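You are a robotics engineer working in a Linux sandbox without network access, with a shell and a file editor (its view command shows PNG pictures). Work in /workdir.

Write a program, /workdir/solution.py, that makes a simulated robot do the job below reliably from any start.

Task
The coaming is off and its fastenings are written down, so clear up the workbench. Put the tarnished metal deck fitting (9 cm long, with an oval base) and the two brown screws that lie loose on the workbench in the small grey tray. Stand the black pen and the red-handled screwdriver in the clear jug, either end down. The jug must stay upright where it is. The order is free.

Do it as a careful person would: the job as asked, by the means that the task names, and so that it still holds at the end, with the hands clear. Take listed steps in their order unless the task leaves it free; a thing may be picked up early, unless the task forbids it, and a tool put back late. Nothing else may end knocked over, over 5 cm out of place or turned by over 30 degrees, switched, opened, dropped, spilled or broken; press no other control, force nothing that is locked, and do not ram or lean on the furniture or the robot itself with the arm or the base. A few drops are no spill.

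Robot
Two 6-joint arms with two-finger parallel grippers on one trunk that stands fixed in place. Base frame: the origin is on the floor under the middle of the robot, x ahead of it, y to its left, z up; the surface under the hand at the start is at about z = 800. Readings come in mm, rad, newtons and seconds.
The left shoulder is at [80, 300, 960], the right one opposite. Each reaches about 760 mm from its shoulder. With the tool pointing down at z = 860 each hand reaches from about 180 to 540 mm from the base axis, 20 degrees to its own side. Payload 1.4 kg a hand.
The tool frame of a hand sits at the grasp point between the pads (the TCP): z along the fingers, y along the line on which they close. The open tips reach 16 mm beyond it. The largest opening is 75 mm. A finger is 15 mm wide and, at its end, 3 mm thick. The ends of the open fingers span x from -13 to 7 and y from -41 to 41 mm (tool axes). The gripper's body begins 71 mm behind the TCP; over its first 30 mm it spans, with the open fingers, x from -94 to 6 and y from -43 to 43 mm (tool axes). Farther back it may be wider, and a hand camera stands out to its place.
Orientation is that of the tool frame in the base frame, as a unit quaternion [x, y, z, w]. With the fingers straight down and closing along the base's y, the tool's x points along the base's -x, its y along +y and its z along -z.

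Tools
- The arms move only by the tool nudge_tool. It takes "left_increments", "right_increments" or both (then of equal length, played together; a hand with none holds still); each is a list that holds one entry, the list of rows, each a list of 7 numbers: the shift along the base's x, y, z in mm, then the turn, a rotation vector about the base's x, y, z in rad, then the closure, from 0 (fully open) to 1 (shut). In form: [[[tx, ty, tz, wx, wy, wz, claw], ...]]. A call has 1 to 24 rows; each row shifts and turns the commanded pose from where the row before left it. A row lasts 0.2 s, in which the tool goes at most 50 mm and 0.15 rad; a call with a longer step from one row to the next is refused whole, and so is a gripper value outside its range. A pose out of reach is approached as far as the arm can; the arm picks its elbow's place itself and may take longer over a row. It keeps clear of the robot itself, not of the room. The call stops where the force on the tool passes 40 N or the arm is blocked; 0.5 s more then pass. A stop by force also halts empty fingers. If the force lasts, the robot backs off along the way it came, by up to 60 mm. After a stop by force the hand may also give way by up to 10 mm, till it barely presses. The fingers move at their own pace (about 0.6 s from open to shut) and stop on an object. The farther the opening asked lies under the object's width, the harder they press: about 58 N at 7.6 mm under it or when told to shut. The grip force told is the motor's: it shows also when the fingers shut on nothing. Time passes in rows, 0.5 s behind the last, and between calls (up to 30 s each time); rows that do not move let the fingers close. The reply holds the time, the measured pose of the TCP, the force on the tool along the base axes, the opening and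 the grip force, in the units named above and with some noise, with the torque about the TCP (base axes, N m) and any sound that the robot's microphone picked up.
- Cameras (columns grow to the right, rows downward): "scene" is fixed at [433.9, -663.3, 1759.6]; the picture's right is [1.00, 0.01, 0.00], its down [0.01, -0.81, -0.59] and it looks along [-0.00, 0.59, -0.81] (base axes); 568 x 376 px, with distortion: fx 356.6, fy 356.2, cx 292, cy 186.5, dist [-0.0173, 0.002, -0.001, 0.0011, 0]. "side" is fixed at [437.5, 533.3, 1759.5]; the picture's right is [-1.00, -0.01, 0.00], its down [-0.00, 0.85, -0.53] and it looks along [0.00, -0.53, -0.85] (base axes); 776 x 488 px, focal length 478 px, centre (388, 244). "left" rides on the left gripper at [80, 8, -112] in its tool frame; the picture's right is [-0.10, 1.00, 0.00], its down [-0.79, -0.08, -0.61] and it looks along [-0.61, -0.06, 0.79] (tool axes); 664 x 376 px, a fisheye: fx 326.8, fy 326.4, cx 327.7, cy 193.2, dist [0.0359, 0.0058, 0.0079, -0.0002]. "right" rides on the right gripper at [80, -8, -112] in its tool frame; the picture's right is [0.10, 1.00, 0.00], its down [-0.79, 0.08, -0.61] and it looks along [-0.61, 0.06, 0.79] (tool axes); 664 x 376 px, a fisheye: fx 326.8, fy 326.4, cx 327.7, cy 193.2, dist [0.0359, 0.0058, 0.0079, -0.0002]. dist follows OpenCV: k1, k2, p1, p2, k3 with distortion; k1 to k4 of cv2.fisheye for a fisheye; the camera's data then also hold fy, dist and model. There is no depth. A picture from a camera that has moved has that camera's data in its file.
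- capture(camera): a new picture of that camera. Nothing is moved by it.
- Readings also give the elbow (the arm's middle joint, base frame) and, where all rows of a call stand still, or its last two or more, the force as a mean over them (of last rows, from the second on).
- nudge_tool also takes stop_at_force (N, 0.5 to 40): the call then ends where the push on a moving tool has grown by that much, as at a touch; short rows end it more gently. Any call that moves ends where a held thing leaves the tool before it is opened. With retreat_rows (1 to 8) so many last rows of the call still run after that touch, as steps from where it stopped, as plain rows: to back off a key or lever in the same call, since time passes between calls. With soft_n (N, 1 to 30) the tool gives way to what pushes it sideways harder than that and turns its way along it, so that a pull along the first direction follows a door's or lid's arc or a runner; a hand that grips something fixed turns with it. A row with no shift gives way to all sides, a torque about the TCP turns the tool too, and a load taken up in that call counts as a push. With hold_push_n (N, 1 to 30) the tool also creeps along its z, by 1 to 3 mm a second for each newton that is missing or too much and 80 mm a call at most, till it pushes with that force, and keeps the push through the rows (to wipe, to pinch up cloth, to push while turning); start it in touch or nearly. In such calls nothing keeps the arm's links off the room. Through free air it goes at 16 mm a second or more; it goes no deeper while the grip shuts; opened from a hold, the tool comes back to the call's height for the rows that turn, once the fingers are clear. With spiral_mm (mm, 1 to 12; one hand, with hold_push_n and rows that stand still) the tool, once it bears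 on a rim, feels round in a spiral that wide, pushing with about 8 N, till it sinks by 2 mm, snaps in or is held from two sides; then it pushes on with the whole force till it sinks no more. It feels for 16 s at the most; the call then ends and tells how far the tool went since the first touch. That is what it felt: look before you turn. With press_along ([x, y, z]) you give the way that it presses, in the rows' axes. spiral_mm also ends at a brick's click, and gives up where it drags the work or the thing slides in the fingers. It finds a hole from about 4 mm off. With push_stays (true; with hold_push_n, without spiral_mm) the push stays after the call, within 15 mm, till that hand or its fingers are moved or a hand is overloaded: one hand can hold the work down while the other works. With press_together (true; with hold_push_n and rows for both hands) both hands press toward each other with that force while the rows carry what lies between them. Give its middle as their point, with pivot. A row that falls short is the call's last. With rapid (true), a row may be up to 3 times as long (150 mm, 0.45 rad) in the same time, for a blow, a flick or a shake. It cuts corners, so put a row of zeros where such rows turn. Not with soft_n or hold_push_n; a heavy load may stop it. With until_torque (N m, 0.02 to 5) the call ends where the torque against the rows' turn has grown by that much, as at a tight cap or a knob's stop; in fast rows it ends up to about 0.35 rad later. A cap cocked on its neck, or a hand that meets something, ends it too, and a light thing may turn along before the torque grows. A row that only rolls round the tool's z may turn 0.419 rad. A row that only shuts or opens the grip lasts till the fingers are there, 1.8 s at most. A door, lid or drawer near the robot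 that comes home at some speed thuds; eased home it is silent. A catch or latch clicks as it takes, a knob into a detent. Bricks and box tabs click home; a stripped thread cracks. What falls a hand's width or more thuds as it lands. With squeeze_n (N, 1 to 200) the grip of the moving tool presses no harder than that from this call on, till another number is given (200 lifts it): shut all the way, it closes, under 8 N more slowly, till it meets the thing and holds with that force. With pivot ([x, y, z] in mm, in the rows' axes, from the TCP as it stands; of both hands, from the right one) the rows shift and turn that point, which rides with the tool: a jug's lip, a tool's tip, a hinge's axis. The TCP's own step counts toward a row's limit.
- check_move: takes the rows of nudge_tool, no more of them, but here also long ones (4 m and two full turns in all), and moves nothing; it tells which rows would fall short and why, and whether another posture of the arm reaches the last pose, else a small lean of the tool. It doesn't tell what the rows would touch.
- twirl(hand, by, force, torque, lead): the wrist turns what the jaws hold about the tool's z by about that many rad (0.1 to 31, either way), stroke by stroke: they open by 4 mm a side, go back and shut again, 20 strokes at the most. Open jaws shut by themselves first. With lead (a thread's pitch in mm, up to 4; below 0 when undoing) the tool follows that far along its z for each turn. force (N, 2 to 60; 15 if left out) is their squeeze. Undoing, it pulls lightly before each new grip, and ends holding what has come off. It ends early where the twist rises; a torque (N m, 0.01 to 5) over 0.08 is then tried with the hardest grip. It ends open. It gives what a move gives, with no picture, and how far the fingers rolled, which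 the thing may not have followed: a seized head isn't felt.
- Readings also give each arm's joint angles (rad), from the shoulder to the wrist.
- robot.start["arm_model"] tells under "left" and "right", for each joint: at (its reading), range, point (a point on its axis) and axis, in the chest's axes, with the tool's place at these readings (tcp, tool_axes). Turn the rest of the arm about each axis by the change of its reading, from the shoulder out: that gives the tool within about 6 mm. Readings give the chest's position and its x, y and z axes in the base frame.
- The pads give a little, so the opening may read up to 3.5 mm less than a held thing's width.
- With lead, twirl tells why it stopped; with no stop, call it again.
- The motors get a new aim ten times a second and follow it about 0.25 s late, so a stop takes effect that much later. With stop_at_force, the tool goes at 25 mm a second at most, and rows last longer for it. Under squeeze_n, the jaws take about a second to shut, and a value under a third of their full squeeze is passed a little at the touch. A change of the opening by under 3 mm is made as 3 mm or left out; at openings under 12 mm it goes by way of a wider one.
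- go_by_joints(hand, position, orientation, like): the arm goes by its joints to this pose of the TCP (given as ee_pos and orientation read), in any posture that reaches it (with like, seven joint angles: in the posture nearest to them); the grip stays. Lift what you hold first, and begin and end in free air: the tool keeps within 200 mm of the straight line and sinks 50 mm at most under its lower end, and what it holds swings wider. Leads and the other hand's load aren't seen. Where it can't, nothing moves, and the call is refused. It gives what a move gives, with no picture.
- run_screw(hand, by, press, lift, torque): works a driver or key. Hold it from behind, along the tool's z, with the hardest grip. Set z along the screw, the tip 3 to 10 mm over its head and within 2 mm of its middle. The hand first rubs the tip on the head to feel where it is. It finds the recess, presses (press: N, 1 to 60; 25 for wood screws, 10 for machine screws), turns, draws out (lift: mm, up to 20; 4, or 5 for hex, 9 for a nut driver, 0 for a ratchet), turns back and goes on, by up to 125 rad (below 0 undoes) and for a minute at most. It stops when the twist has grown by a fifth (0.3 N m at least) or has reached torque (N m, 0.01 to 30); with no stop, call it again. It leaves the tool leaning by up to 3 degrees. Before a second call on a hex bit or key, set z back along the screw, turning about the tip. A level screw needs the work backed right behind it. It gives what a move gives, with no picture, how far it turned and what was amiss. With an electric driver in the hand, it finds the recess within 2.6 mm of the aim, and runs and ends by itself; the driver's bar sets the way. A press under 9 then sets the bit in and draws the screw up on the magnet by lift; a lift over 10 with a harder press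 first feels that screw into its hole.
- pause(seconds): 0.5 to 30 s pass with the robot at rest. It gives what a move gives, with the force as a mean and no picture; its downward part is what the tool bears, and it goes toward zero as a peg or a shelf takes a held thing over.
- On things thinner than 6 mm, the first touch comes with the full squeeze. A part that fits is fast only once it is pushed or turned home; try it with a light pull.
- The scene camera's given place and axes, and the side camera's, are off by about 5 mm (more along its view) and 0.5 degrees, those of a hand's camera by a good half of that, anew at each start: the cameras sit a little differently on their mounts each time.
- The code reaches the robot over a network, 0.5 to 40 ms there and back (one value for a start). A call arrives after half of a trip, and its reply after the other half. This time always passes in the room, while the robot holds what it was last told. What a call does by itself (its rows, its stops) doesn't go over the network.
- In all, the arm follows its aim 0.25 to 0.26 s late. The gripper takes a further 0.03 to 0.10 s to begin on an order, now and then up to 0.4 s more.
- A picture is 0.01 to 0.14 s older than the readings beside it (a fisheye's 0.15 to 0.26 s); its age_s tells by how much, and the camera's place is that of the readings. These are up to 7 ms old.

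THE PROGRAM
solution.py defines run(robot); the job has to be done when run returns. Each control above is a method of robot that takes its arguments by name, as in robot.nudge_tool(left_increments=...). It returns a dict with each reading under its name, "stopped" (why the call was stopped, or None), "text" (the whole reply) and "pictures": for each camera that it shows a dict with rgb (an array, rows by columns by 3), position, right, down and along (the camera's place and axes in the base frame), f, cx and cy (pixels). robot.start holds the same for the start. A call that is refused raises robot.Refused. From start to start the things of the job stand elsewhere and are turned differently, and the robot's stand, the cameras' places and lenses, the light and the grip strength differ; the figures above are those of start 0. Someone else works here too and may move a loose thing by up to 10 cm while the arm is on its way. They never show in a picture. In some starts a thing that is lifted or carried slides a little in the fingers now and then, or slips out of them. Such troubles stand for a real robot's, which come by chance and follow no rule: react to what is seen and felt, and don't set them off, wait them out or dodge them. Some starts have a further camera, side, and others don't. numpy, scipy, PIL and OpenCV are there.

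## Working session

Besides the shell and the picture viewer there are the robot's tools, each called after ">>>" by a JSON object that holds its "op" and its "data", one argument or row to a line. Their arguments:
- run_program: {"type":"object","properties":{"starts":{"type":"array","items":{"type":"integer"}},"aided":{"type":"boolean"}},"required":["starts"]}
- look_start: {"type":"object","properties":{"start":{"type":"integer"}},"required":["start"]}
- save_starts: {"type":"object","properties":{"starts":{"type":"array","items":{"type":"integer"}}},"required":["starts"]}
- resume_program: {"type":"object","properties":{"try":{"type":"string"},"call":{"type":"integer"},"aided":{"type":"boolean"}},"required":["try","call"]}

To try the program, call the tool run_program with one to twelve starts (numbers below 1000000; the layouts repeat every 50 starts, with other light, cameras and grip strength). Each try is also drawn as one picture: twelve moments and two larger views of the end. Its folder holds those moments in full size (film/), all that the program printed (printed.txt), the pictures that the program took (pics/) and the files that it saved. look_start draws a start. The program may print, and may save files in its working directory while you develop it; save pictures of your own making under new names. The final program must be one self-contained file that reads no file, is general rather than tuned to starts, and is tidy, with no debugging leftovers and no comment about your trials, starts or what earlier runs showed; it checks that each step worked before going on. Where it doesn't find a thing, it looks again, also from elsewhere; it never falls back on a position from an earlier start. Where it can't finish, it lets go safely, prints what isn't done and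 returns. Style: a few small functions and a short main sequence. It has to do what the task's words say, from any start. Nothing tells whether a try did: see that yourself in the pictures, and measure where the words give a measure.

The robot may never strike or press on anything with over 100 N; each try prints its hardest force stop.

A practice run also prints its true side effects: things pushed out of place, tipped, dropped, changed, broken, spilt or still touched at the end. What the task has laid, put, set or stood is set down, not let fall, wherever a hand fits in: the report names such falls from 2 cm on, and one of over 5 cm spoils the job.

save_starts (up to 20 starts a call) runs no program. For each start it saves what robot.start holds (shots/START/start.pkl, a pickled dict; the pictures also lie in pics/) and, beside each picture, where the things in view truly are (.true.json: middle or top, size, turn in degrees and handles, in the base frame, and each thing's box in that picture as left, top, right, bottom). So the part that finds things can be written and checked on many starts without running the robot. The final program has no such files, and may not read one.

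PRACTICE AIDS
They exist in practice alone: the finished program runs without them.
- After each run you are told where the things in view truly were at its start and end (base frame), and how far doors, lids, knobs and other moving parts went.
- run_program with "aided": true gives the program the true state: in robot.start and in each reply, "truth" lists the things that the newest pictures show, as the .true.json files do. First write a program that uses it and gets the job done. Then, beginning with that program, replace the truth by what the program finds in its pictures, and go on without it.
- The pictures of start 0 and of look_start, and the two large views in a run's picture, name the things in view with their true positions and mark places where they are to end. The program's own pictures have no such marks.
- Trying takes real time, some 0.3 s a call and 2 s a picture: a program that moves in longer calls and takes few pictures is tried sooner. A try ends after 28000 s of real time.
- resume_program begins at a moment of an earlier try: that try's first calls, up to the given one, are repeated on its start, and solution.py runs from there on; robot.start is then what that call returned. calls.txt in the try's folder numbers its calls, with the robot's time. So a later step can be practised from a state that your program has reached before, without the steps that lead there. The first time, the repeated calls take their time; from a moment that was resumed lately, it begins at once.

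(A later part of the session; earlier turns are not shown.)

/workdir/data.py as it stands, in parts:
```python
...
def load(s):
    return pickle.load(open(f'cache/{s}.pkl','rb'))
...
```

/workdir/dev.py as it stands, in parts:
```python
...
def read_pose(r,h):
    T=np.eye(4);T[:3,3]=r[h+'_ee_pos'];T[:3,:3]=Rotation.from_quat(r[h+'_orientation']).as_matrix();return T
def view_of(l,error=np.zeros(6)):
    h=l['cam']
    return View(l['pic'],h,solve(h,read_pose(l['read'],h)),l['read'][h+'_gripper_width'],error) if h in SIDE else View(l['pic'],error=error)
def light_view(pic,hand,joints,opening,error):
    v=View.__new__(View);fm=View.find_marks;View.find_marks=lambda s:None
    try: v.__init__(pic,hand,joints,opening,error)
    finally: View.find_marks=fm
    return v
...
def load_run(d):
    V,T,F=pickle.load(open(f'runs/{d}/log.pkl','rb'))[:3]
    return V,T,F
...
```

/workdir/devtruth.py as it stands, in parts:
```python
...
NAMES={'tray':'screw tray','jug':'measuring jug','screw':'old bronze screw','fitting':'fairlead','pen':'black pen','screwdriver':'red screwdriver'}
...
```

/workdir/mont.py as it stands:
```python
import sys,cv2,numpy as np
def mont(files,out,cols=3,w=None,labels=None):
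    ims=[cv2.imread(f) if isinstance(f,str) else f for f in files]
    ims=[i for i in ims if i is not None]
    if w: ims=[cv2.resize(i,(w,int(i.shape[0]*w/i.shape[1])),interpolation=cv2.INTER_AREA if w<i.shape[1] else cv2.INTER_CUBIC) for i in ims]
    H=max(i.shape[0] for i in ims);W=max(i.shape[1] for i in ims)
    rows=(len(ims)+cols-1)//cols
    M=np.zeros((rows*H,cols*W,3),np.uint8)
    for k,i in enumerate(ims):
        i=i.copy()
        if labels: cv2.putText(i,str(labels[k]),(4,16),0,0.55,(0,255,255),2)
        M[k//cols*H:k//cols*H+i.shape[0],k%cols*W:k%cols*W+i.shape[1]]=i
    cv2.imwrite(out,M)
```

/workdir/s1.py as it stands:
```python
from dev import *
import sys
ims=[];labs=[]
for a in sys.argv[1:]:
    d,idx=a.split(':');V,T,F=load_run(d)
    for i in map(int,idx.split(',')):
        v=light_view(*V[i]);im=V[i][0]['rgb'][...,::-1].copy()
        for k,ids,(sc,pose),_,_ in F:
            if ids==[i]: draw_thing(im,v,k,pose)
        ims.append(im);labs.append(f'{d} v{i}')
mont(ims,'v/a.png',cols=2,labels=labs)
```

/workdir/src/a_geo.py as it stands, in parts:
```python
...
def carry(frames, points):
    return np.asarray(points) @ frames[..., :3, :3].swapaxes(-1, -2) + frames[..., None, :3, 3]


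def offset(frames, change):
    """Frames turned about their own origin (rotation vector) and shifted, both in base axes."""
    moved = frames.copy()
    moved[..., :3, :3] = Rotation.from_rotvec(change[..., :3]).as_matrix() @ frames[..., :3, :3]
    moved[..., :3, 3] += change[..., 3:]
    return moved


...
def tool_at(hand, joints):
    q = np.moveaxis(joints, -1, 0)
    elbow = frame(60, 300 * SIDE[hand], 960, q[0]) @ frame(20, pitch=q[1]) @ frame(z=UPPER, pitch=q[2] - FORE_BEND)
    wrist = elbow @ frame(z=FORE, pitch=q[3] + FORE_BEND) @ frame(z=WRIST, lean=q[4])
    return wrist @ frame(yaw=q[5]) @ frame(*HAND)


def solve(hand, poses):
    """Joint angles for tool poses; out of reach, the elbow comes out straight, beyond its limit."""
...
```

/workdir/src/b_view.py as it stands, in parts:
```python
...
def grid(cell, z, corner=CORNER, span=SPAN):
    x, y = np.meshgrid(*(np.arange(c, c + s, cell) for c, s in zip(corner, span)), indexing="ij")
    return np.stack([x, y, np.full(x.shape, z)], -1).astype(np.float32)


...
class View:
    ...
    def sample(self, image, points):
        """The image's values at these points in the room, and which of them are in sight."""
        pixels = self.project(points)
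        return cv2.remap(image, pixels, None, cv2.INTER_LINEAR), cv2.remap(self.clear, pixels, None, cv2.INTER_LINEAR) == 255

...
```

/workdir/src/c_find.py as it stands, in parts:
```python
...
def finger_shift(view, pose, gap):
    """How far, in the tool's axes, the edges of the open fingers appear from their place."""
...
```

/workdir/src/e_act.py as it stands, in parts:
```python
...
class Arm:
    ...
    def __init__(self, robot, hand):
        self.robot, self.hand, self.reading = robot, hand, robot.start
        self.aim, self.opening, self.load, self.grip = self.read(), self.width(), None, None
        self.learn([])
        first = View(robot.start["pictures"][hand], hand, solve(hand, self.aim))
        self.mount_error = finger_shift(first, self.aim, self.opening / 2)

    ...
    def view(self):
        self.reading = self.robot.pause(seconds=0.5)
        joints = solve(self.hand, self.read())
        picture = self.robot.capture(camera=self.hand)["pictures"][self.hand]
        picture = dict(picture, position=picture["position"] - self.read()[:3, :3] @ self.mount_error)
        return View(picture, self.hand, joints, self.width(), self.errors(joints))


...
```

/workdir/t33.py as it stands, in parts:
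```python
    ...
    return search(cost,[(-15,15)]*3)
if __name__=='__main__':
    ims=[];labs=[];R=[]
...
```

>>> {"op": "run_program", "data": {
  "starts": [16,17,68,69,72,73],
  "aided": true
}}

```text
start 16: the program ran to its end; ended at 464 s after 268 calls; force stops 0; side effects: none; picture: runs/021_start16/film.png
truly, at the start (base frame, mm): red screwdriver middle [372.0, -141.0, 813.0], turned 160.0 degrees; measuring jug middle [595.0, -100.0, 872.0], turned 0.0 degrees; black pen middle [621.0, -257.0, 806.0], turned -137.0 degrees; old bronze screw middle [415.0, 7.0, 805.0], turned -67.0 degrees; screw tray middle [445.0, 238.0, 816.0], turned -95.0 degrees; old bronze screw middle [300.0, 162.0, 805.0], turned -42.0 degrees; fairlead middle [556.0, 150.0, 820.0], turned -73.0 degrees; spare pack release button middle [523.0, -440.0, 825.0], slid to -0.0 (shut 0.0, open 4.0); wooden wedge middle [620.0, 290.0, 809.0], turned -180.0 degrees; wooden wedge middle [620.0, 336.0, 809.0], turned -180.0 degrees; wooden wedge middle [620.0, 382.0, 809.0], turned -180.0 degrees; battery pack middle [580.0, -440.0, 822.0], turned 180.0 degrees; aft toe rail middle [738.0, 243.0, 819.0], turned 90.0 degrees; forward toe rail middle [738.0, -402.0, 819.0], turned 90.0 degrees; battery charger middle [610.0, -585.0, 824.0], turned 90.0 degrees; sanding block middle [805.0, 260.0, 815.0], turned 92.0 degrees
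truly, at the end (base frame, mm): red screwdriver middle [608.0, -113.0, 855.0], turned -10.0 degrees; measuring jug middle [623.0, -103.0, 872.0], turned -8.0 degrees; black pen middle [604.0, -96.0, 847.0], turned 180.0 degrees; old bronze screw middle [476.0, 282.0, 807.0], turned -76.0 degrees; screw tray middle [447.0, 240.0, 816.0], turned -93.0 degrees; old bronze screw middle [441.0, 276.0, 809.0], turned -90.0 degrees; fairlead middle [460.0, 249.0, 827.0], turned 94.0 degrees; spare pack release button middle [523.0, -440.0, 825.0], slid to -0.0 (shut 0.0, open 4.0); battery pack middle [580.0, -440.0, 822.0], turned 180.0 degrees; wooden wedge middle [620.0, 382.0, 809.0], turned -180.0 degrees; wooden wedge middle [620.0, 336.0, 809.0], turned -180.0 degrees; battery charger middle [610.0, -585.0, 824.0], turned 90.0 degrees; wooden wedge middle [620.0, 290.0, 809.0], turned -180.0 degrees; battery charger plug middle [595.0, -748.0, 875.0], turned -180.0 degrees
truly, parts that move: spare pack release button slides from 0 (shut) to 4 (open) mm: -0 at the start, -0 to -0 on the way, -0 at the end
the screwdriver isn't in the fingers

start 17: the program ran to its end; ended at 346 s after 199 calls; force stops 0; side effects: none; picture: runs/021_start17/film.png
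truly, at the start (base frame, mm): red screwdriver middle [365.0, -174.0, 813.0], turned 164.0 degrees; measuring jug middle [595.0, -50.0, 872.0], turned 0.0 degrees; black pen middle [518.0, -257.0, 806.0], turned -133.0 degrees; old bronze screw middle [543.0, 111.0, 805.0], turned 119.0 degrees; screw tray middle [476.0, 279.0, 816.0], turned 0.0 degrees; old bronze screw middle [300.0, 116.0, 805.0], turned -30.0 degrees; fairlead middle [651.0, 104.0, 820.0], turned 43.0 degrees; spare pack release button middle [523.0, -390.0, 825.0], slid to -0.0 (shut 0.0, open 4.0); battery pack middle [580.0, -390.0, 822.0], turned 180.0 degrees; wooden wedge middle [620.0, 340.0, 809.0], turned -180.0 degrees; wooden wedge middle [620.0, 386.0, 809.0], turned -180.0 degrees; wooden wedge middle [620.0, 432.0, 809.0], turned -180.0 degrees; battery charger middle [610.0, -535.0, 824.0], turned 90.0 degrees; aft toe rail middle [738.0, 293.0, 819.0], turned 90.0 degrees; forward toe rail middle [738.0, -352.0, 819.0], turned 90.0 degrees; sanding block middle [805.0, 310.0, 815.0], turned 92.0 degrees
truly, at the end (base frame, mm): red screwdriver middle [595.0, -20.0, 870.0], turned -106.0 degrees; measuring jug middle [597.0, -53.0, 872.0], turned 0.0 degrees; black pen middle [577.0, -47.0, 849.0], turned -163.0 degrees; old bronze screw middle [512.0, 256.0, 807.0], turned 176.0 degrees; screw tray middle [480.0, 273.0, 816.0], turned -1.0 degrees; fairlead middle [496.0, 279.0, 828.0], turned 2.0 degrees; spare pack release button middle [523.0, -390.0, 825.0], slid to -0.0 (shut 0.0, open 4.0); battery pack middle [580.0, -390.0, 822.0], turned 180.0 degrees; wooden wedge middle [620.0, 432.0, 809.0], turned -180.0 degrees; battery charger middle [610.0, -535.0, 824.0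], turned 90.0 degrees; wooden wedge middle [620.0, 386.0, 809.0], turned -180.0 degrees; wooden wedge middle [620.0, 340.0, 809.0], turned -180.0 degrees; battery charger plug middle [595.0, -698.0, 875.0], turned -180.0 degrees; battery charger cord middle [608.0, -657.0, 811.0]
truly, parts that move: spare pack release button slides from 0 (shut) to 4 (open) mm: -0 at the start, -0 to -0 on the way, -0 at the end

start 68: the program ran to its end; ended at 452 s after 266 calls; force stops 0; side effects: none; picture: runs/021_start68/film.png
truly, at the start (base frame, mm): red screwdriver middle [572.0, -290.0, 813.0], turned -23.0 degrees; measuring jug middle [545.0, -50.0, 872.0], turned 0.0 degrees; black pen middle [474.0, -162.0, 806.0], turned 9.0 degrees; old bronze screw middle [407.0, 59.0, 805.0], turned 12.0 degrees; screw tray middle [377.0, 273.0, 816.0], turned -176.0 degrees; old bronze screw middle [501.0, 213.0, 805.0], turned 180.0 degrees; fairlead middle [587.0, 220.0, 820.0], turned -159.0 degrees; spare pack release button middle [473.0, -390.0, 825.0], slid to -0.0 (shut 0.0, open 4.0); battery pack middle [530.0, -390.0, 822.0], turned 180.0 degrees; wooden wedge middle [570.0, 340.0, 809.0], turned -180.0 degrees; wooden wedge middle [570.0, 386.0, 809.0], turned -180.0 degrees; wooden wedge middle [570.0, 432.0, 809.0], turned -180.0 degrees; battery charger middle [560.0, -535.0, 824.0], turned 90.0 degrees; aft toe rail middle [688.0, 293.0, 819.0], turned 90.0 degrees; forward toe rail middle [688.0, -352.0, 819.0], turned 90.0 degrees; sanding block middle [755.0, 310.0, 815.0], turned 92.0 degrees
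truly, at the end (base frame, mm): red screwdriver middle [541.0, -21.0, 870.0], turned -115.0 degrees; measuring jug middle [545.0, -50.0, 872.0], turned 0.0 degrees; black pen middle [568.0, -35.0, 869.0], turned 34.0 degrees; old bronze screw middle [416.0, 269.0, 808.0], turned 81.0 degrees; screw tray middle [374.0, 273.0, 816.0], turned -175.0 degrees; old bronze screw middle [385.0, 282.0, 808.0], turned 95.0 degrees; fairlead middle [378.0, 270.0, 828.0], turned -170.0 degrees; spare pack release button middle [473.0, -390.0, 825.0], slid to -0.0 (shut 0.0, open 4.0); battery pack middle [530.0, -390.0, 822.0], turned 180.0 degrees; wooden wedge middle [570.0, 432.0, 809.0], turned -180.0 degrees; wooden wedge middle [570.0, 386.0, 809.0], turned -180.0 degrees; battery charger middle [560.0, -535.0, 824.0], turned 90.0 degrees; wooden wedge middle [570.0, 340.0, 809.0], turned -180.0 degrees; battery charger plug middle [545.0, -698.0, 875.0], turned -180.0 degrees; battery charger cord middle [558.0, -657.0, 811.0]; forward toe rail middle [688.0, -352.0, 819.0], turned 90.0 degrees
truly, parts that move: spare pack release button slides from 0 (shut) to 4 (open) mm: -0 at the start, -0 to -0 on the way, -0 at the end
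the screwdriver isn't in the fingers

start 69: the program ran to its end; ended at 448 s after 263 calls; force stops 0; side effects: none; picture: runs/021_start69/film.png
truly, at the start (base frame, mm): red screwdriver middle [433.0, -309.0, 813.0], turned -129.0 degrees; measuring jug middle [462.0, -79.0, 872.0], turned 78.0 degrees; black pen middle [557.0, -253.0, 806.0], turned 105.0 degrees; old bronze screw middle [514.0, 101.0, 805.0], turned 156.0 degrees; screw tray middle [383.0, 268.0, 816.0], turned 13.0 degrees; old bronze screw middle [389.0, 127.0, 805.0], turned -19.0 degrees; fairlead middle [581.0, 57.0, 820.0], turned 80.0 degrees; spare pack release button middle [473.0, -440.0, 825.0], slid to -0.0 (shut 0.0, open 4.0); wooden wedge middle [570.0, 290.0, 809.0], turned -180.0 degrees; wooden wedge middle [570.0, 336.0, 809.0], turned -180.0 degrees; wooden wedge middle [570.0, 382.0, 809.0], turned -180.0 degrees; battery pack middle [530.0, -440.0, 822.0], turned 180.0 degrees; aft toe rail middle [688.0, 243.0, 819.0], turned 90.0 degrees; forward toe rail middle [688.0, -402.0, 819.0], turned 90.0 degrees; battery charger middle [560.0, -585.0, 824.0], turned 90.0 degrees; sanding block middle [755.0, 260.0, 815.0], turned 92.0 degrees
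truly, at the end (base frame, mm): red screwdriver middle [491.0, -100.0, 870.0], turned 143.0 degrees; measuring jug middle [462.0, -79.0, 872.0], turned 78.0 degrees; black pen middle [477.0, -60.0, 869.0], turned 67.0 degrees; old bronze screw middle [411.0, 283.0, 812.0], turned 101.0 degrees; screw tray middle [386.0, 265.0, 816.0], turned 13.0 degrees; old bronze screw middle [418.0, 275.0, 809.0], turned 12.0 degrees; fairlead middle [389.0, 255.0, 824.0], turned 162.0 degrees; battery pack middle [530.0, -440.0, 822.0], turned 180.0 degrees; wooden wedge middle [570.0, 382.0, 809.0], turned -180.0 degrees; wooden wedge middle [570.0, 336.0, 809.0], turned -180.0 degrees; battery charger middle [560.0, -585.0, 824.0], turned 90.0 degrees; wooden wedge middle [570.0, 290.0, 809.0], turned -180.0 degrees; battery charger plug middle [545.0, -748.0, 875.0], turned -180.0 degrees; battery charger cord middle [558.0, -707.0, 811.0]; forward toe rail middle [688.0, -402.0, 819.0], turned 90.0 degrees
truly, parts that move: spare pack release button slides from 0 (shut) to 4 (open) mm: -0 at the start, -0 to -0 on the way, -0 at the end
the screwdriver isn't in the fingers

start 72: the program ran to its end; ended at 357 s after 203 calls; force stops 0; side effects: none; picture: runs/021_start72/film.png
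truly, at the start (base frame, mm): red screwdriver middle [284.0, -157.0, 813.0], turned 162.0 degrees; measuring jug middle [545.0, -50.0, 872.0], turned 0.0 degrees; black pen middle [393.0, -381.0, 806.0], turned -153.0 degrees; old bronze screw middle [398.0, -25.0, 805.0], turned 146.0 degrees; screw tray middle [496.0, 244.0, 816.0], turned 7.0 degrees; old bronze screw middle [316.0, 50.0, 805.0], turned 28.0 degrees; fairlead middle [577.0, 112.0, 820.0], turned 118.0 degrees; spare pack release button middle [473.0, -390.0, 825.0], slid to -0.0 (shut 0.0, open 4.0); battery pack middle [530.0, -390.0, 822.0], turned 180.0 degrees; wooden wedge middle [570.0, 340.0, 809.0], turned -180.0 degrees; wooden wedge middle [570.0, 386.0, 809.0], turned -180.0 degrees; wooden wedge middle [570.0, 432.0, 809.0], turned -180.0 degrees; battery charger middle [560.0, -535.0, 824.0], turned 90.0 degrees; aft toe rail middle [688.0, 293.0, 819.0], turned 90.0 degrees; forward toe rail middle [688.0, -352.0, 819.0], turned 90.0 degrees; sanding block middle [755.0, 310.0, 815.0], turned 92.0 degrees
truly, at the end (base frame, mm): red screwdriver middle [529.0, -53.0, 852.0], turned -3.0 degrees; measuring jug middle [545.0, -51.0, 872.0], turned -1.0 degrees; black pen middle [529.0, -32.0, 853.0], turned 179.0 degrees; screw tray middle [501.0, 241.0, 816.0], turned 6.0 degrees; fairlead middle [499.0, 242.0, 830.0], turned -180.0 degrees; spare pack release button middle [473.0, -390.0, 825.0], slid to -0.0 (shut 0.0, open 4.0); battery pack middle [530.0, -390.0, 822.0], turned 180.0 degrees; wooden wedge middle [570.0, 432.0, 809.0], turned -180.0 degrees; wooden wedge middle [570.0, 386.0, 809.0], turned -180.0 degrees; battery charger middle [560.0, -535.0, 824.0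], turned 90.0 degrees; wooden wedge middle [570.0, 340.0, 809.0], turned -180.0 degrees; battery charger plug middle [545.0, -698.0, 875.0], turned -180.0 degrees; battery charger cord middle [558.0, -657.0, 811.0]; forward toe rail middle [688.0, -352.0, 819.0], turned 90.0 degrees
truly, parts that move: spare pack release button slides from 0 (shut) to 4 (open) mm: -0 at the start, -0 to -0 on the way, -0 at the end

start 73: the program ran to its end; ended at 374 s after 222 calls; force stops 0; side effects: none; picture: runs/021_start73/film.png
truly, at the start (base frame, mm): red screwdriver middle [357.0, -254.0, 813.0], turned 108.0 degrees; measuring jug middle [595.0, -100.0, 872.0], turned 0.0 degrees; black pen middle [635.0, -308.0, 806.0], turned 18.0 degrees; old bronze screw middle [474.0, 26.0, 805.0], turned -21.0 degrees; screw tray middle [633.0, 200.0, 816.0], turned 7.0 degrees; old bronze screw middle [323.0, 75.0, 805.0], turned 84.0 degrees; fairlead middle [611.0, 18.0, 820.0], turned -32.0 degrees; spare pack release button middle [523.0, -440.0, 825.0], slid to -0.0 (shut 0.0, open 4.0); wooden wedge middle [620.0, 290.0, 809.0], turned -180.0 degrees; wooden wedge middle [620.0, 336.0, 809.0], turned -180.0 degrees; wooden wedge middle [620.0, 382.0, 809.0], turned -180.0 degrees; battery pack middle [580.0, -440.0, 822.0], turned 180.0 degrees; aft toe rail middle [738.0, 243.0, 819.0], turned 90.0 degrees; battery charger middle [610.0, -585.0, 824.0], turned 90.0 degrees; forward toe rail middle [738.0, -402.0, 819.0], turned 90.0 degrees; sanding block middle [805.0, 260.0, 815.0], turned 92.0 degrees
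truly, at the end (base frame, mm): red screwdriver middle [601.0, -109.0, 869.0], turned 171.0 degrees; measuring jug middle [590.0, -102.0, 872.0], turned -2.0 degrees; black pen middle [571.0, -96.0, 848.0], turned -176.0 degrees; old bronze screw middle [672.0, 181.0, 808.0], turned 7.0 degrees; screw tray middle [628.0, 199.0, 816.0], turned 6.0 degrees; old bronze screw middle [670.0, 215.0, 808.0], turned 152.0 degrees; fairlead middle [616.0, 194.0, 824.0], turned -1.0 degrees; spare pack release button middle [523.0, -440.0, 825.0], slid to -0.0 (shut 0.0, open 4.0); battery pack middle [580.0, -440.0, 822.0], turned 180.0 degrees; wooden wedge middle [620.0, 382.0, 809.0], turned -180.0 degrees; wooden wedge middle [620.0, 336.0, 809.0], turned -180.0 degrees; battery charger middle [610.0, -585.0, 824.0], turned 90.0 degrees; wooden wedge middle [620.0, 290.0, 809.0], turned -180.0 degrees; battery charger plug middle [595.0, -748.0, 875.0], turned -180.0 degrees
truly, parts that move: spare pack release button slides from 0 (shut) to 4 (open) mm: -0 at the start, -0 to -0 on the way, -0 at the end
```

```bash
cd /workdir && cat > jg.sh <<'E'
for d in "$@"; do echo == $d; grep -E "InJug|hover|landed (pen|screwd).*z 8[4-9]|after \[\(|MOVED meas|held v[0-9]+ (pen|screwd)|TROUBLE|STOPPED" runs/$d/events.txt | grep -v plan_pick | cut -c1-140 | sed 's/true centre in planned frame//'; done
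E
sh jg.sh 021_start{16,17,72,73}; for s in 16 68 69; do echo == $s; grep -B9 -A4 "TROUBLE" runs/021_start$s/events.txt | cut -c1-130; done
```

```text
== 021_start16
 278.9 plan_put InJug (594,-83,930|h45 t60 l-0) 1.8 clear 14
 285.3   held v22 pen w 10.5  [ -3.   3. -24.]
 285.3 plan_put InJug (604,-101,930|h-0 t60 l-0) 2.0 clear 13
 290.9   hover est-plan 5 true foot over rim 43.0 true-est [22.  2.  1.]
 299.2    MOVED measuring jug [627. -98. 873.] by 32
 299.2   landed pen true-est [22.  1.  1.] z 874.0 tilt 98
 303.2    MOVED measuring jug [ 624. -103.  872.] by 6
 303.2   after [('ck pen', 61, 846.0)]
 329.2 TROUBLE pick the screwdriver isn't in the fingers
 372.2   after [('ck pen', 61, 846.0)]
 395.2 plan_put InJug (592,-80,932|h61 t61 l0) 7.1 clear 10
 402.8   held v27 screwdriver w 25.4  [4. 1. 1.]
 406.7   held v28 screwdriver w 25.4  [ 5.  0. -1.]
 406.7 plan_put InJug (625,-112,932|h-14 t61 l0) 9.7 clear 10
 413.1   hover est-plan -2 true foot over rim 27.0 true-est [ 4. -1. -8.]
 420.0   landed screwdriver true-est [ 3. -1. -7.] z 870.0 tilt 90
 423.5   after [('driver', 131, 855.0), ('ck pen', 62, 847.0)]
== 021_start17
 230.4 plan_put InJug (596,-37,931|h39 t59 l-0) 1.7 clear 14
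 239.7   held v21 pen w 12.7  [-3. 10. -4.]
 239.7 plan_put InJug (607,-37,931|h16 t59 l0) 1.9 clear 14
 245.1   hover est-plan 5 true foot over rim 31.0 true-est [  8.  -1. -11.]
 251.9   landed pen true-est [  9.  -2. -11.] z 870.0 tilt 87
 255.4    MOVED measuring jug [596. -54. 872.] by 4
 255.4   after [('ck pen', 115, 849.0)]
 280.7 plan_put InJug (593,-17,932|h69 t65 l-0) 7.6 clear 8
 287.0   held v23 screwdriver w 25.5  [ 7.  8. -0.]
 287.0 plan_put InJug (585,-23,932|h73 t65 l-0) 6.9 clear 8
 293.0   hover est-plan -7 true foot over rim 9.0 true-est [  7.   1. -19.]
 298.7   landed screwdriver true-est [ 10.  -2. -19.] z 870.0 tilt 84
 302.2   after [('driver', 84, 870.0), ('ck pen', 112, 849.0)]
== 021_start72
 242.2 plan_put InJug (553,-52,929|h-5 t62 l-0) 2.5 clear 12
 251.5   held v21 pen w 10.8  [ 0. 10. -9.]
 251.5 plan_put InJug (550,-36,929|h21 t63 l-0) 2.5 clear 12
 256.8   hover est-plan -7 true foot over rim 16.0 true-est [  9.   2. -14.]
 263.6   landed pen true-est [  9.   1. -12.] z 870.0 tilt 87
 266.8   after [('ck pen', 88, 870.0)]
 291.2 plan_put InJug (532,-21,932|h77 t62 l-0) 6.5 clear 10
 298.6   held v23 screwdriver w 25.5  [ 4. 10. -0.]
 298.6 plan_put InJug (549,-61,932|h-22 t62 l0) 6.3 clear 10
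 306.0   hover est-plan -4 true foot over rim 19.0 true-est [ 13.  -5. -13.]
 312.9   landed screwdriver true-est [ 13.  -3. -13.] z 870.0 tilt 92
 316.4   after [('driver', 84, 852.0), ('ck pen', 115, 853.0)]
== 021_start73
 263.6 plan_put InJug (597,-84,931|h45 t61 l-0) 2.0 clear 13
 268.1   held v22 pen w 12.5  [-2. -0.  3.]
 268.1 plan_put InJug (599,-86,931|h35 t61 l-0) 2.0 clear 13
 273.0   hover est-plan 3 true foot over rim 41.0 true-est [-2.  1.  3.]
 281.3   landed pen true-est [-2.  2.  4.] z 870.0 tilt 87
 284.8    MOVED measuring jug [ 590. -102.  872.] by 5
 284.8   after [('ck pen', 118, 848.0)]
 309.4 plan_put InJug (603,-109,932|h-19 t63 l0) 6.9 clear 10
 315.3   held v24 screwdriver w 25.4  [4. 1. 6.]
 315.3 plan_put InJug (599,-115,932|h-22 t63 l0) 6.2 clear 9
 320.8   hover est-plan -5 true foot over rim 32.0 true-est [-11.   2.   2.]
 329.4   landed screwdriver true-est [-12.   5.   2.] z 870.0 tilt 85
 333.0   after [('driver', 77, 869.0), ('ck pen', 118, 848.0)]
== 16
 303.2   after [('ck pen', 61, 846.0)]
 303.2 plan_pick screwdriver right (425,-164,820|h-28 t-19 l13) open 66 InJug [10.6, 16.2]
 310.6 find screwdriver v23 1.19 (374,-141|160) off(2,0,0) z813 reg 0.4deg 0.9mm
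 310.6 plan_pick screwdriver right (428,-164,820|h-28 t-19 l14) open 63 InJug [11.1, 16.3]
 323.2   touch high 3.3 miss [0.9 0.2] [-0.2 -0.1 -0.1] Fz 5.3 w 62.9
 324.6   grip 38 -> w 38.1 f 0
 326.1   resink z 820.5
 327.5   grip 0 -> w 0.0 f 41
 329.2   rose w 0.0 z 884
 329.2 TROUBLE pick the screwdriver isn't in the fingers
 329.2 plan_pick screwdriver right (427,-164,820|h-28 t-19 l14) open 66 InJug [10.8, 16.3]
 329.2   route free 12 (12,75)
 335.2    MOVED red screwdriver [374. -62. 813.] by 79
 335.2 find screwdriver v24 0.75 (376,-63|152) off(2,-1,-1) z813 reg 0.5deg 2.4mm
== 68
 290.7   after [('ck pen', 81, 869.0)]
 290.7 plan_pick screwdriver right (537,-276,818|h-23 t17 l-2) open 60 OnBench [2365.5, 17.2]
 297.7 find screwdriver v23 1.09 (570,-290|-22) off(-2,0,1) z813 reg 0.3deg 2.4mm
 297.7 plan_pick screwdriver right (539,-277,818|h-21 t19 l-4) open 64 OnBench [2382.8, 17.3]
 308.7   touch high 1.4 miss [-1.8 -0. ] [-0.1  0.4  0.1] Fz 5.8 w 63.6
 310.0   grip 38 -> w 37.6 f 0
 311.5   resink z 818.4
 312.9   grip 0 -> w 0.0 f 36
 314.6   rose w 0.0 z 878
 314.6 TROUBLE pick the screwdriver isn't in the fingers
 314.6 plan_pick screwdriver right (536,-276,818|h-23 t15 l-2) open 59 OnBench [2385.0, 17.3]
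 319.7    MOVED red screwdriver [ 597. -230.  813.] by 65
 319.7 find screwdriver v24 0.76 (555,-213|160) off(-42,17,-179) z813 reg 0.1deg 1.1mm
 323.1 find screwdriver v25 0.76 (554,-212|160) off(-43,18,-179) z813 reg 0.4deg 1.1mm
== 69
 341.9 find screwdriver v24 1.17 (376,-334|72) off(0,-0,1) z813 reg 0.4deg 1.8mm
 341.9 plan_pick screwdriver right (358,-391,818|h-108 t-23 l-4) open 62 InJug [7.8, 30.3]
 352.0   touch high 2.6 miss [1.5 0.1] [ 0.  -0.2  0.4] Fz 5.8 w 61.8
 353.4   grip 38 -> w 37.8 f 0
 354.9   resink z 819.1
 356.2   grip 0 -> w 25.5 f 54
 358.2 STOPPED stopped in row 6 (right hand): the held thing left the tool; the commanded pose is now the measured one
 358.2 TEXT heard: thud
 358.2   rose w 0.0 z 889
 358.2 TROUBLE pick the screwdriver isn't in the fingers
 358.2 plan_pick screwdriver right (358,-391,818|h-111 t-24 l-3) open 66 InJug [7.7, 30.2]
 363.0    MOVED red screwdriver [ 345. -380.  813.] by 55
 363.0 find screwdriver v25 1.42 (343,-380|63) off(-2,-0,0) z813 reg 0.4deg 0.9mm
 366.9 find screwdriver v26 1.39 (343,-381|63) off(-2,-1,0) z813 reg 0.3deg 0.4mm
```

```bash
cd /workdir && python3 s1.py 021_start16:21,22 021_start72:20,21 021_start17:20,21; awk '$1>250 && $1<286' runs/021_start16/events.txt | cut -c1-130;  awk '$1>215 && $1<252' runs/021_start72/events.txt | cut -c1-130
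```

```text
 250.7   rose w 24.3 z 885
 250.7   after []
 250.7 plan_pick pen right (402,-339,817|h87 t-23 l-2) open 52 InJug [4.0, 30.2]
 261.6 find pen v21 1.55 (396,-396|-94) off(0,-0,-0) z806 reg 0.2deg 1.4mm
 261.6 plan_pick pen right (400,-339,817|h87 t-24 l-0) open 52 InJug [4.0, 30.2]
 272.5   touch high -3.9 miss [ 1.4 -0.5] [-0.2  0.2  0.1] Fz 5.9 w 52.1
 274.2   grip 24 -> w 24.3 f 2
 275.8   resink z 812.9
 277.1   grip 0 -> w 10.5 f 53
 278.9   rose w 11.9 z 881
 278.9 plan_put InJug (594,-83,930|h45 t60 l-0) 1.8 clear 14
 285.3    MOVED black pen [439. -52. 912.] by 294
 285.3   held v22 pen w 10.5 true centre in planned frame [ -3.   3. -24.]
 285.3 find jug v22 0.82 (580,-101|-11) off(1,-1,-0) z872 reg 0.5deg 3.2mm
 285.3 plan_put InJug (604,-101,930|h-0 t60 l-0) 2.0 clear 13
 225.0 find pen v20 1.46 (388,-386|29) off(-5,-5,2) z806 reg 1.2deg 6.8mm
 225.0 plan_pick pen right (341,-415,818|h-143 t-21 l-8) open 33 InJug [9.3, 16.3]
 236.3   touch high 3.0 miss [ 0.9 -0.6] [-0.4 -0.4 -0.2] Fz 6.9 w 33.2
 237.6   grip 24 -> w 24.1 f 0
 239.1   resink z 820.4
 240.5   grip 0 -> w 10.8 f 57
 242.2   rose w 10.8 z 892
 242.2 plan_put InJug (553,-52,929|h-5 t62 l-0) 2.5 clear 12
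 251.5    MOVED black pen [424.  60. 915.] by 455
 251.5   held v21 pen w 10.8 true centre in planned frame [ 0. 10. -9.]
 251.5 find jug v21 0.67 (526,-45|-11) off(-3,5,-0) z872 reg 1.1deg 3.6mm
 251.5 plan_put InJug (550,-36,929|h21 t63 l-0) 2.5 clear 12
```

View /workdir/v/a.png

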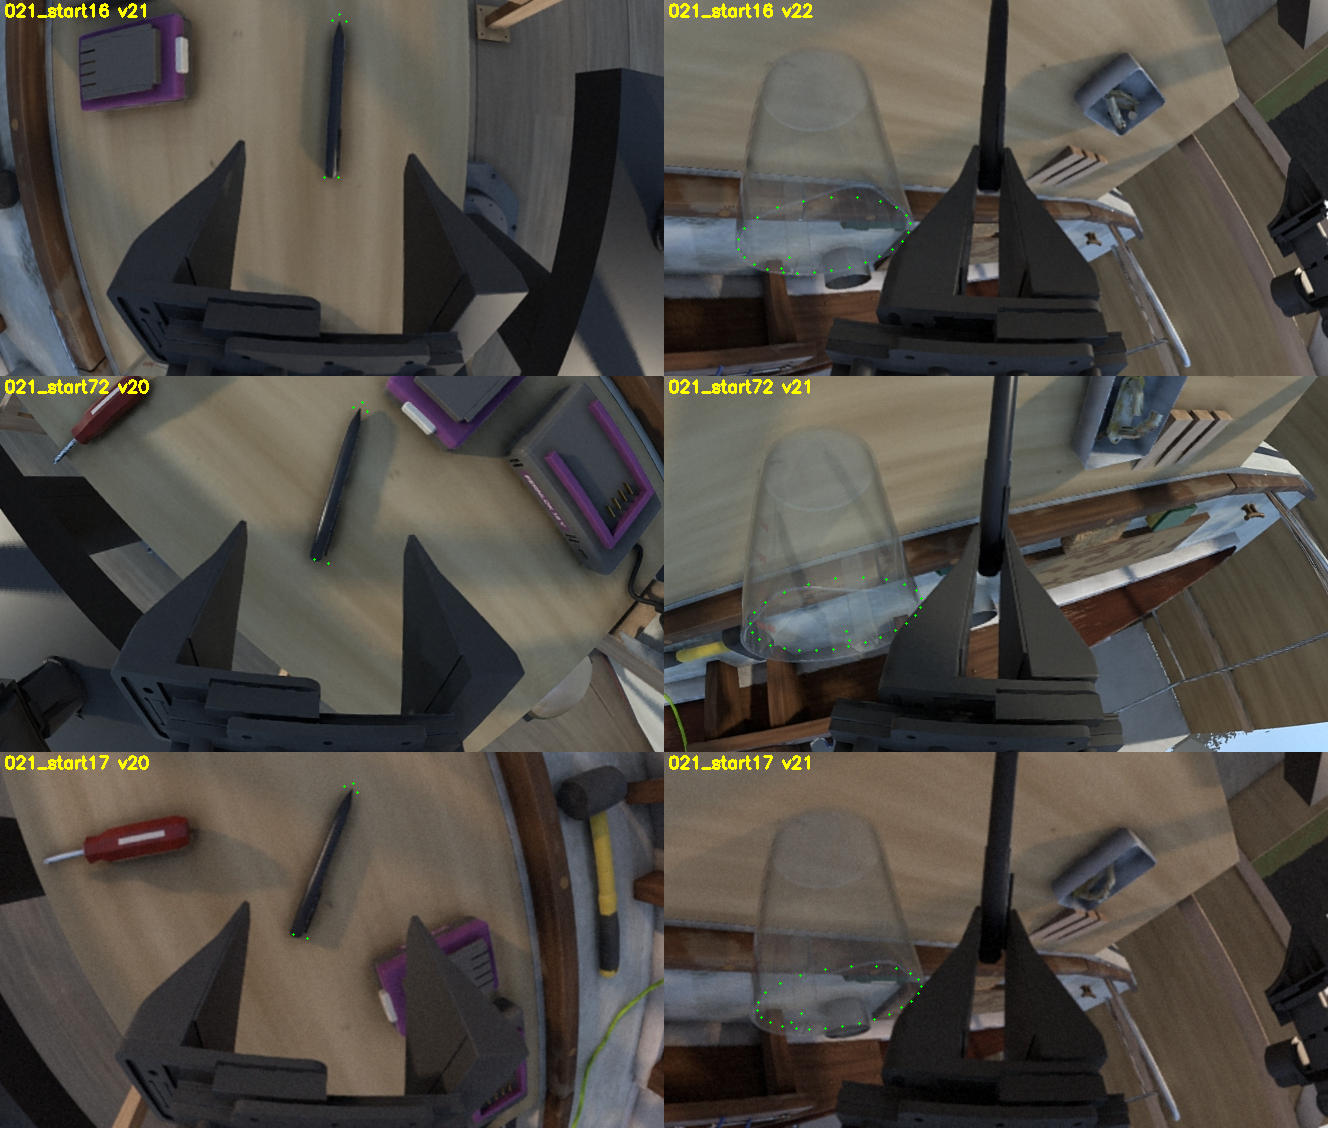

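```bash
cd /workdir && export OMP_NUM_THREADS=1 OPENBLAS_NUM_THREADS=1
cat > t40.py <<'E'
from dev import *
def held_views():
    out=[]
    for d in sorted(glob.glob('runs/0[12]*_start*/log.pkl')):
        d=d.split('/')[1]
        if int(d[:3])<12: continue
        V,T,F=load_run(d)
        for i,(a,t) in enumerate(zip(V,T)):
            if len(t)>2 and t[2] and t[2][0] in ('pen','screwdriver'):
                v=light_view(*a[:4],np.zeros(6));P=tool_at(a[1],a[2])
                if int(d[:3])<15:
                    s=pickle.load(open(f'shots/{int(d.split("start")[1])}/start.pkl','rb'));h=a[1];P0=read_pose(s,h)
                    sh=finger_shift(light_view(s['pictures'][h],h,solve(h,P0),0,np.zeros(6)),P0,s[h+'_gripper_width']/2)
                    v=light_view(dict(a[0],position=a[0]['position']-P[:3,:3]@sh),*a[1:4],np.zeros(6))
                tr=[u for u in t[1] or [] if u['name']==NAMES[t[2][0]]]
                c=carry(np.linalg.inv(offset(P,a[4])@np.linalg.inv(t[2][1])),[tr[0]['centre']])[0] if tr else np.full(3,np.nan)
                out.append((d,i,t[2][0],t[2][1],v.picture,a[1:4],c,tr and tr[0]['size']))
    return out
if __name__=='__main__':
    H=held_views();pickle.dump(H,open('cache2/held.pk','wb'));print(len(H),{(h[2],str(h[7])) for h in H})
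    rows=[]
    for kind,w in (('pen',12),('screwdriver',22)):
        ims=[]
        for d,i,k,g,pic,a,c,_ in H:
            if k!=kind: continue
            v=light_view(pic,*a,np.zeros(6));P=tool_at(*a[:2])@np.linalg.inv(g)
            im=v.sample(pic['rgb'],carry(P,grid(.5 if kind=='pen' else .7,0,(-75,-w),(115,2*w))))[0][::-1,:,::-1].copy()
            im=np.uint8(255*(im/255)**.7);cv2.putText(im,'%.0f'%c[2],(2,14),0,.45,(0,255,0));ims.append(im)
        r=np.hstack(ims[-22:]);rows.append(cv2.resize(r,None,fx=1320/r.shape[1],fy=1320/r.shape[1]))
    cv2.imwrite('v/a.png',np.vstack(rows))
E
python3 t40.py
```

```text
53 {('pen', '[132.0, 14.0, 11.0]'), ('screwdriver', '[133.0, 26.0, 26.0]')}
```

View /workdir/v/a.png

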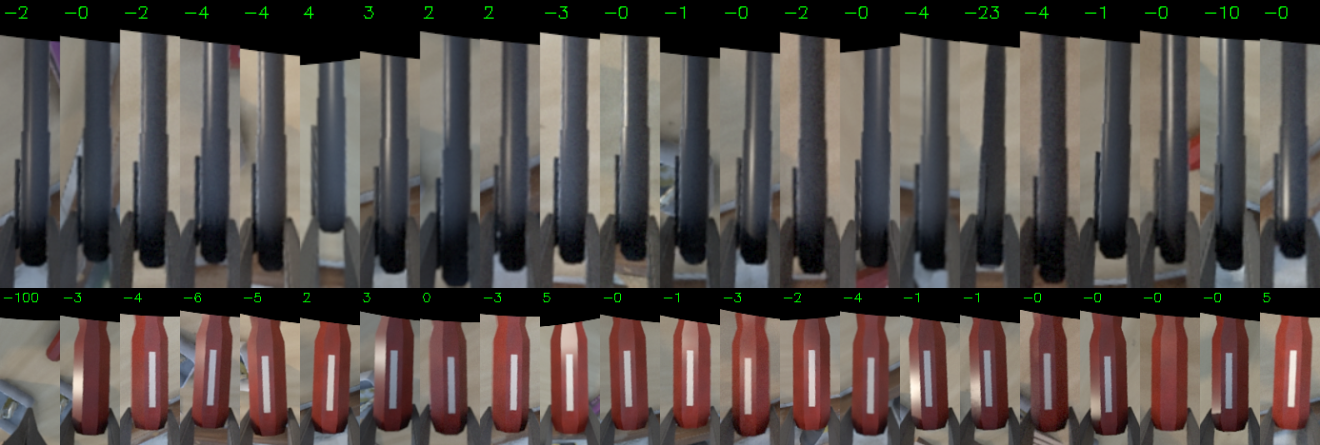

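```bash
cd /workdir; ls; wc -l src/*.py hooks.py
```

```text
ba.py
build.sh
cache
cache2
cam.py
data.py
dev.py
devtruth.py
dist.py
ev.py
fake.py
fitcam.py
fitdata.py
hooks.py
jg.sh
kin.py
mont.py
mos.py
o1.txt
o2.txt
ortho.py
pics
probe1.py
probe2.py
probe3.py
probe_base.py
runs
s1.py
s2.py
s3.py
shots
solution.py
src
start0
stats.py
sub.py
t1.py
t10.py
t11.py
t12.py
t13.py
t14.py
t15.py
t16.py
t2.py
t20.py
t21.py
t22.py
t23.py
t24.py
t25.py
t26.py
t27.py
t28.py
t29.py
t3.py
t30.py
t31.py
t32.py
t33.py
t34.py
t35.py
t36.py
t37.py
t38.py
t39.py
t4.py
t40.py
t5.py
t6.py
t7.py
t8.py
t9.py
truth.py
v
vis.py
  172 src/a_geo.py
  171 src/b_view.py
  130 src/c_find.py
  185 src/d_plan.py
  311 src/e_act.py
  116 hooks.py
 1085 total
```

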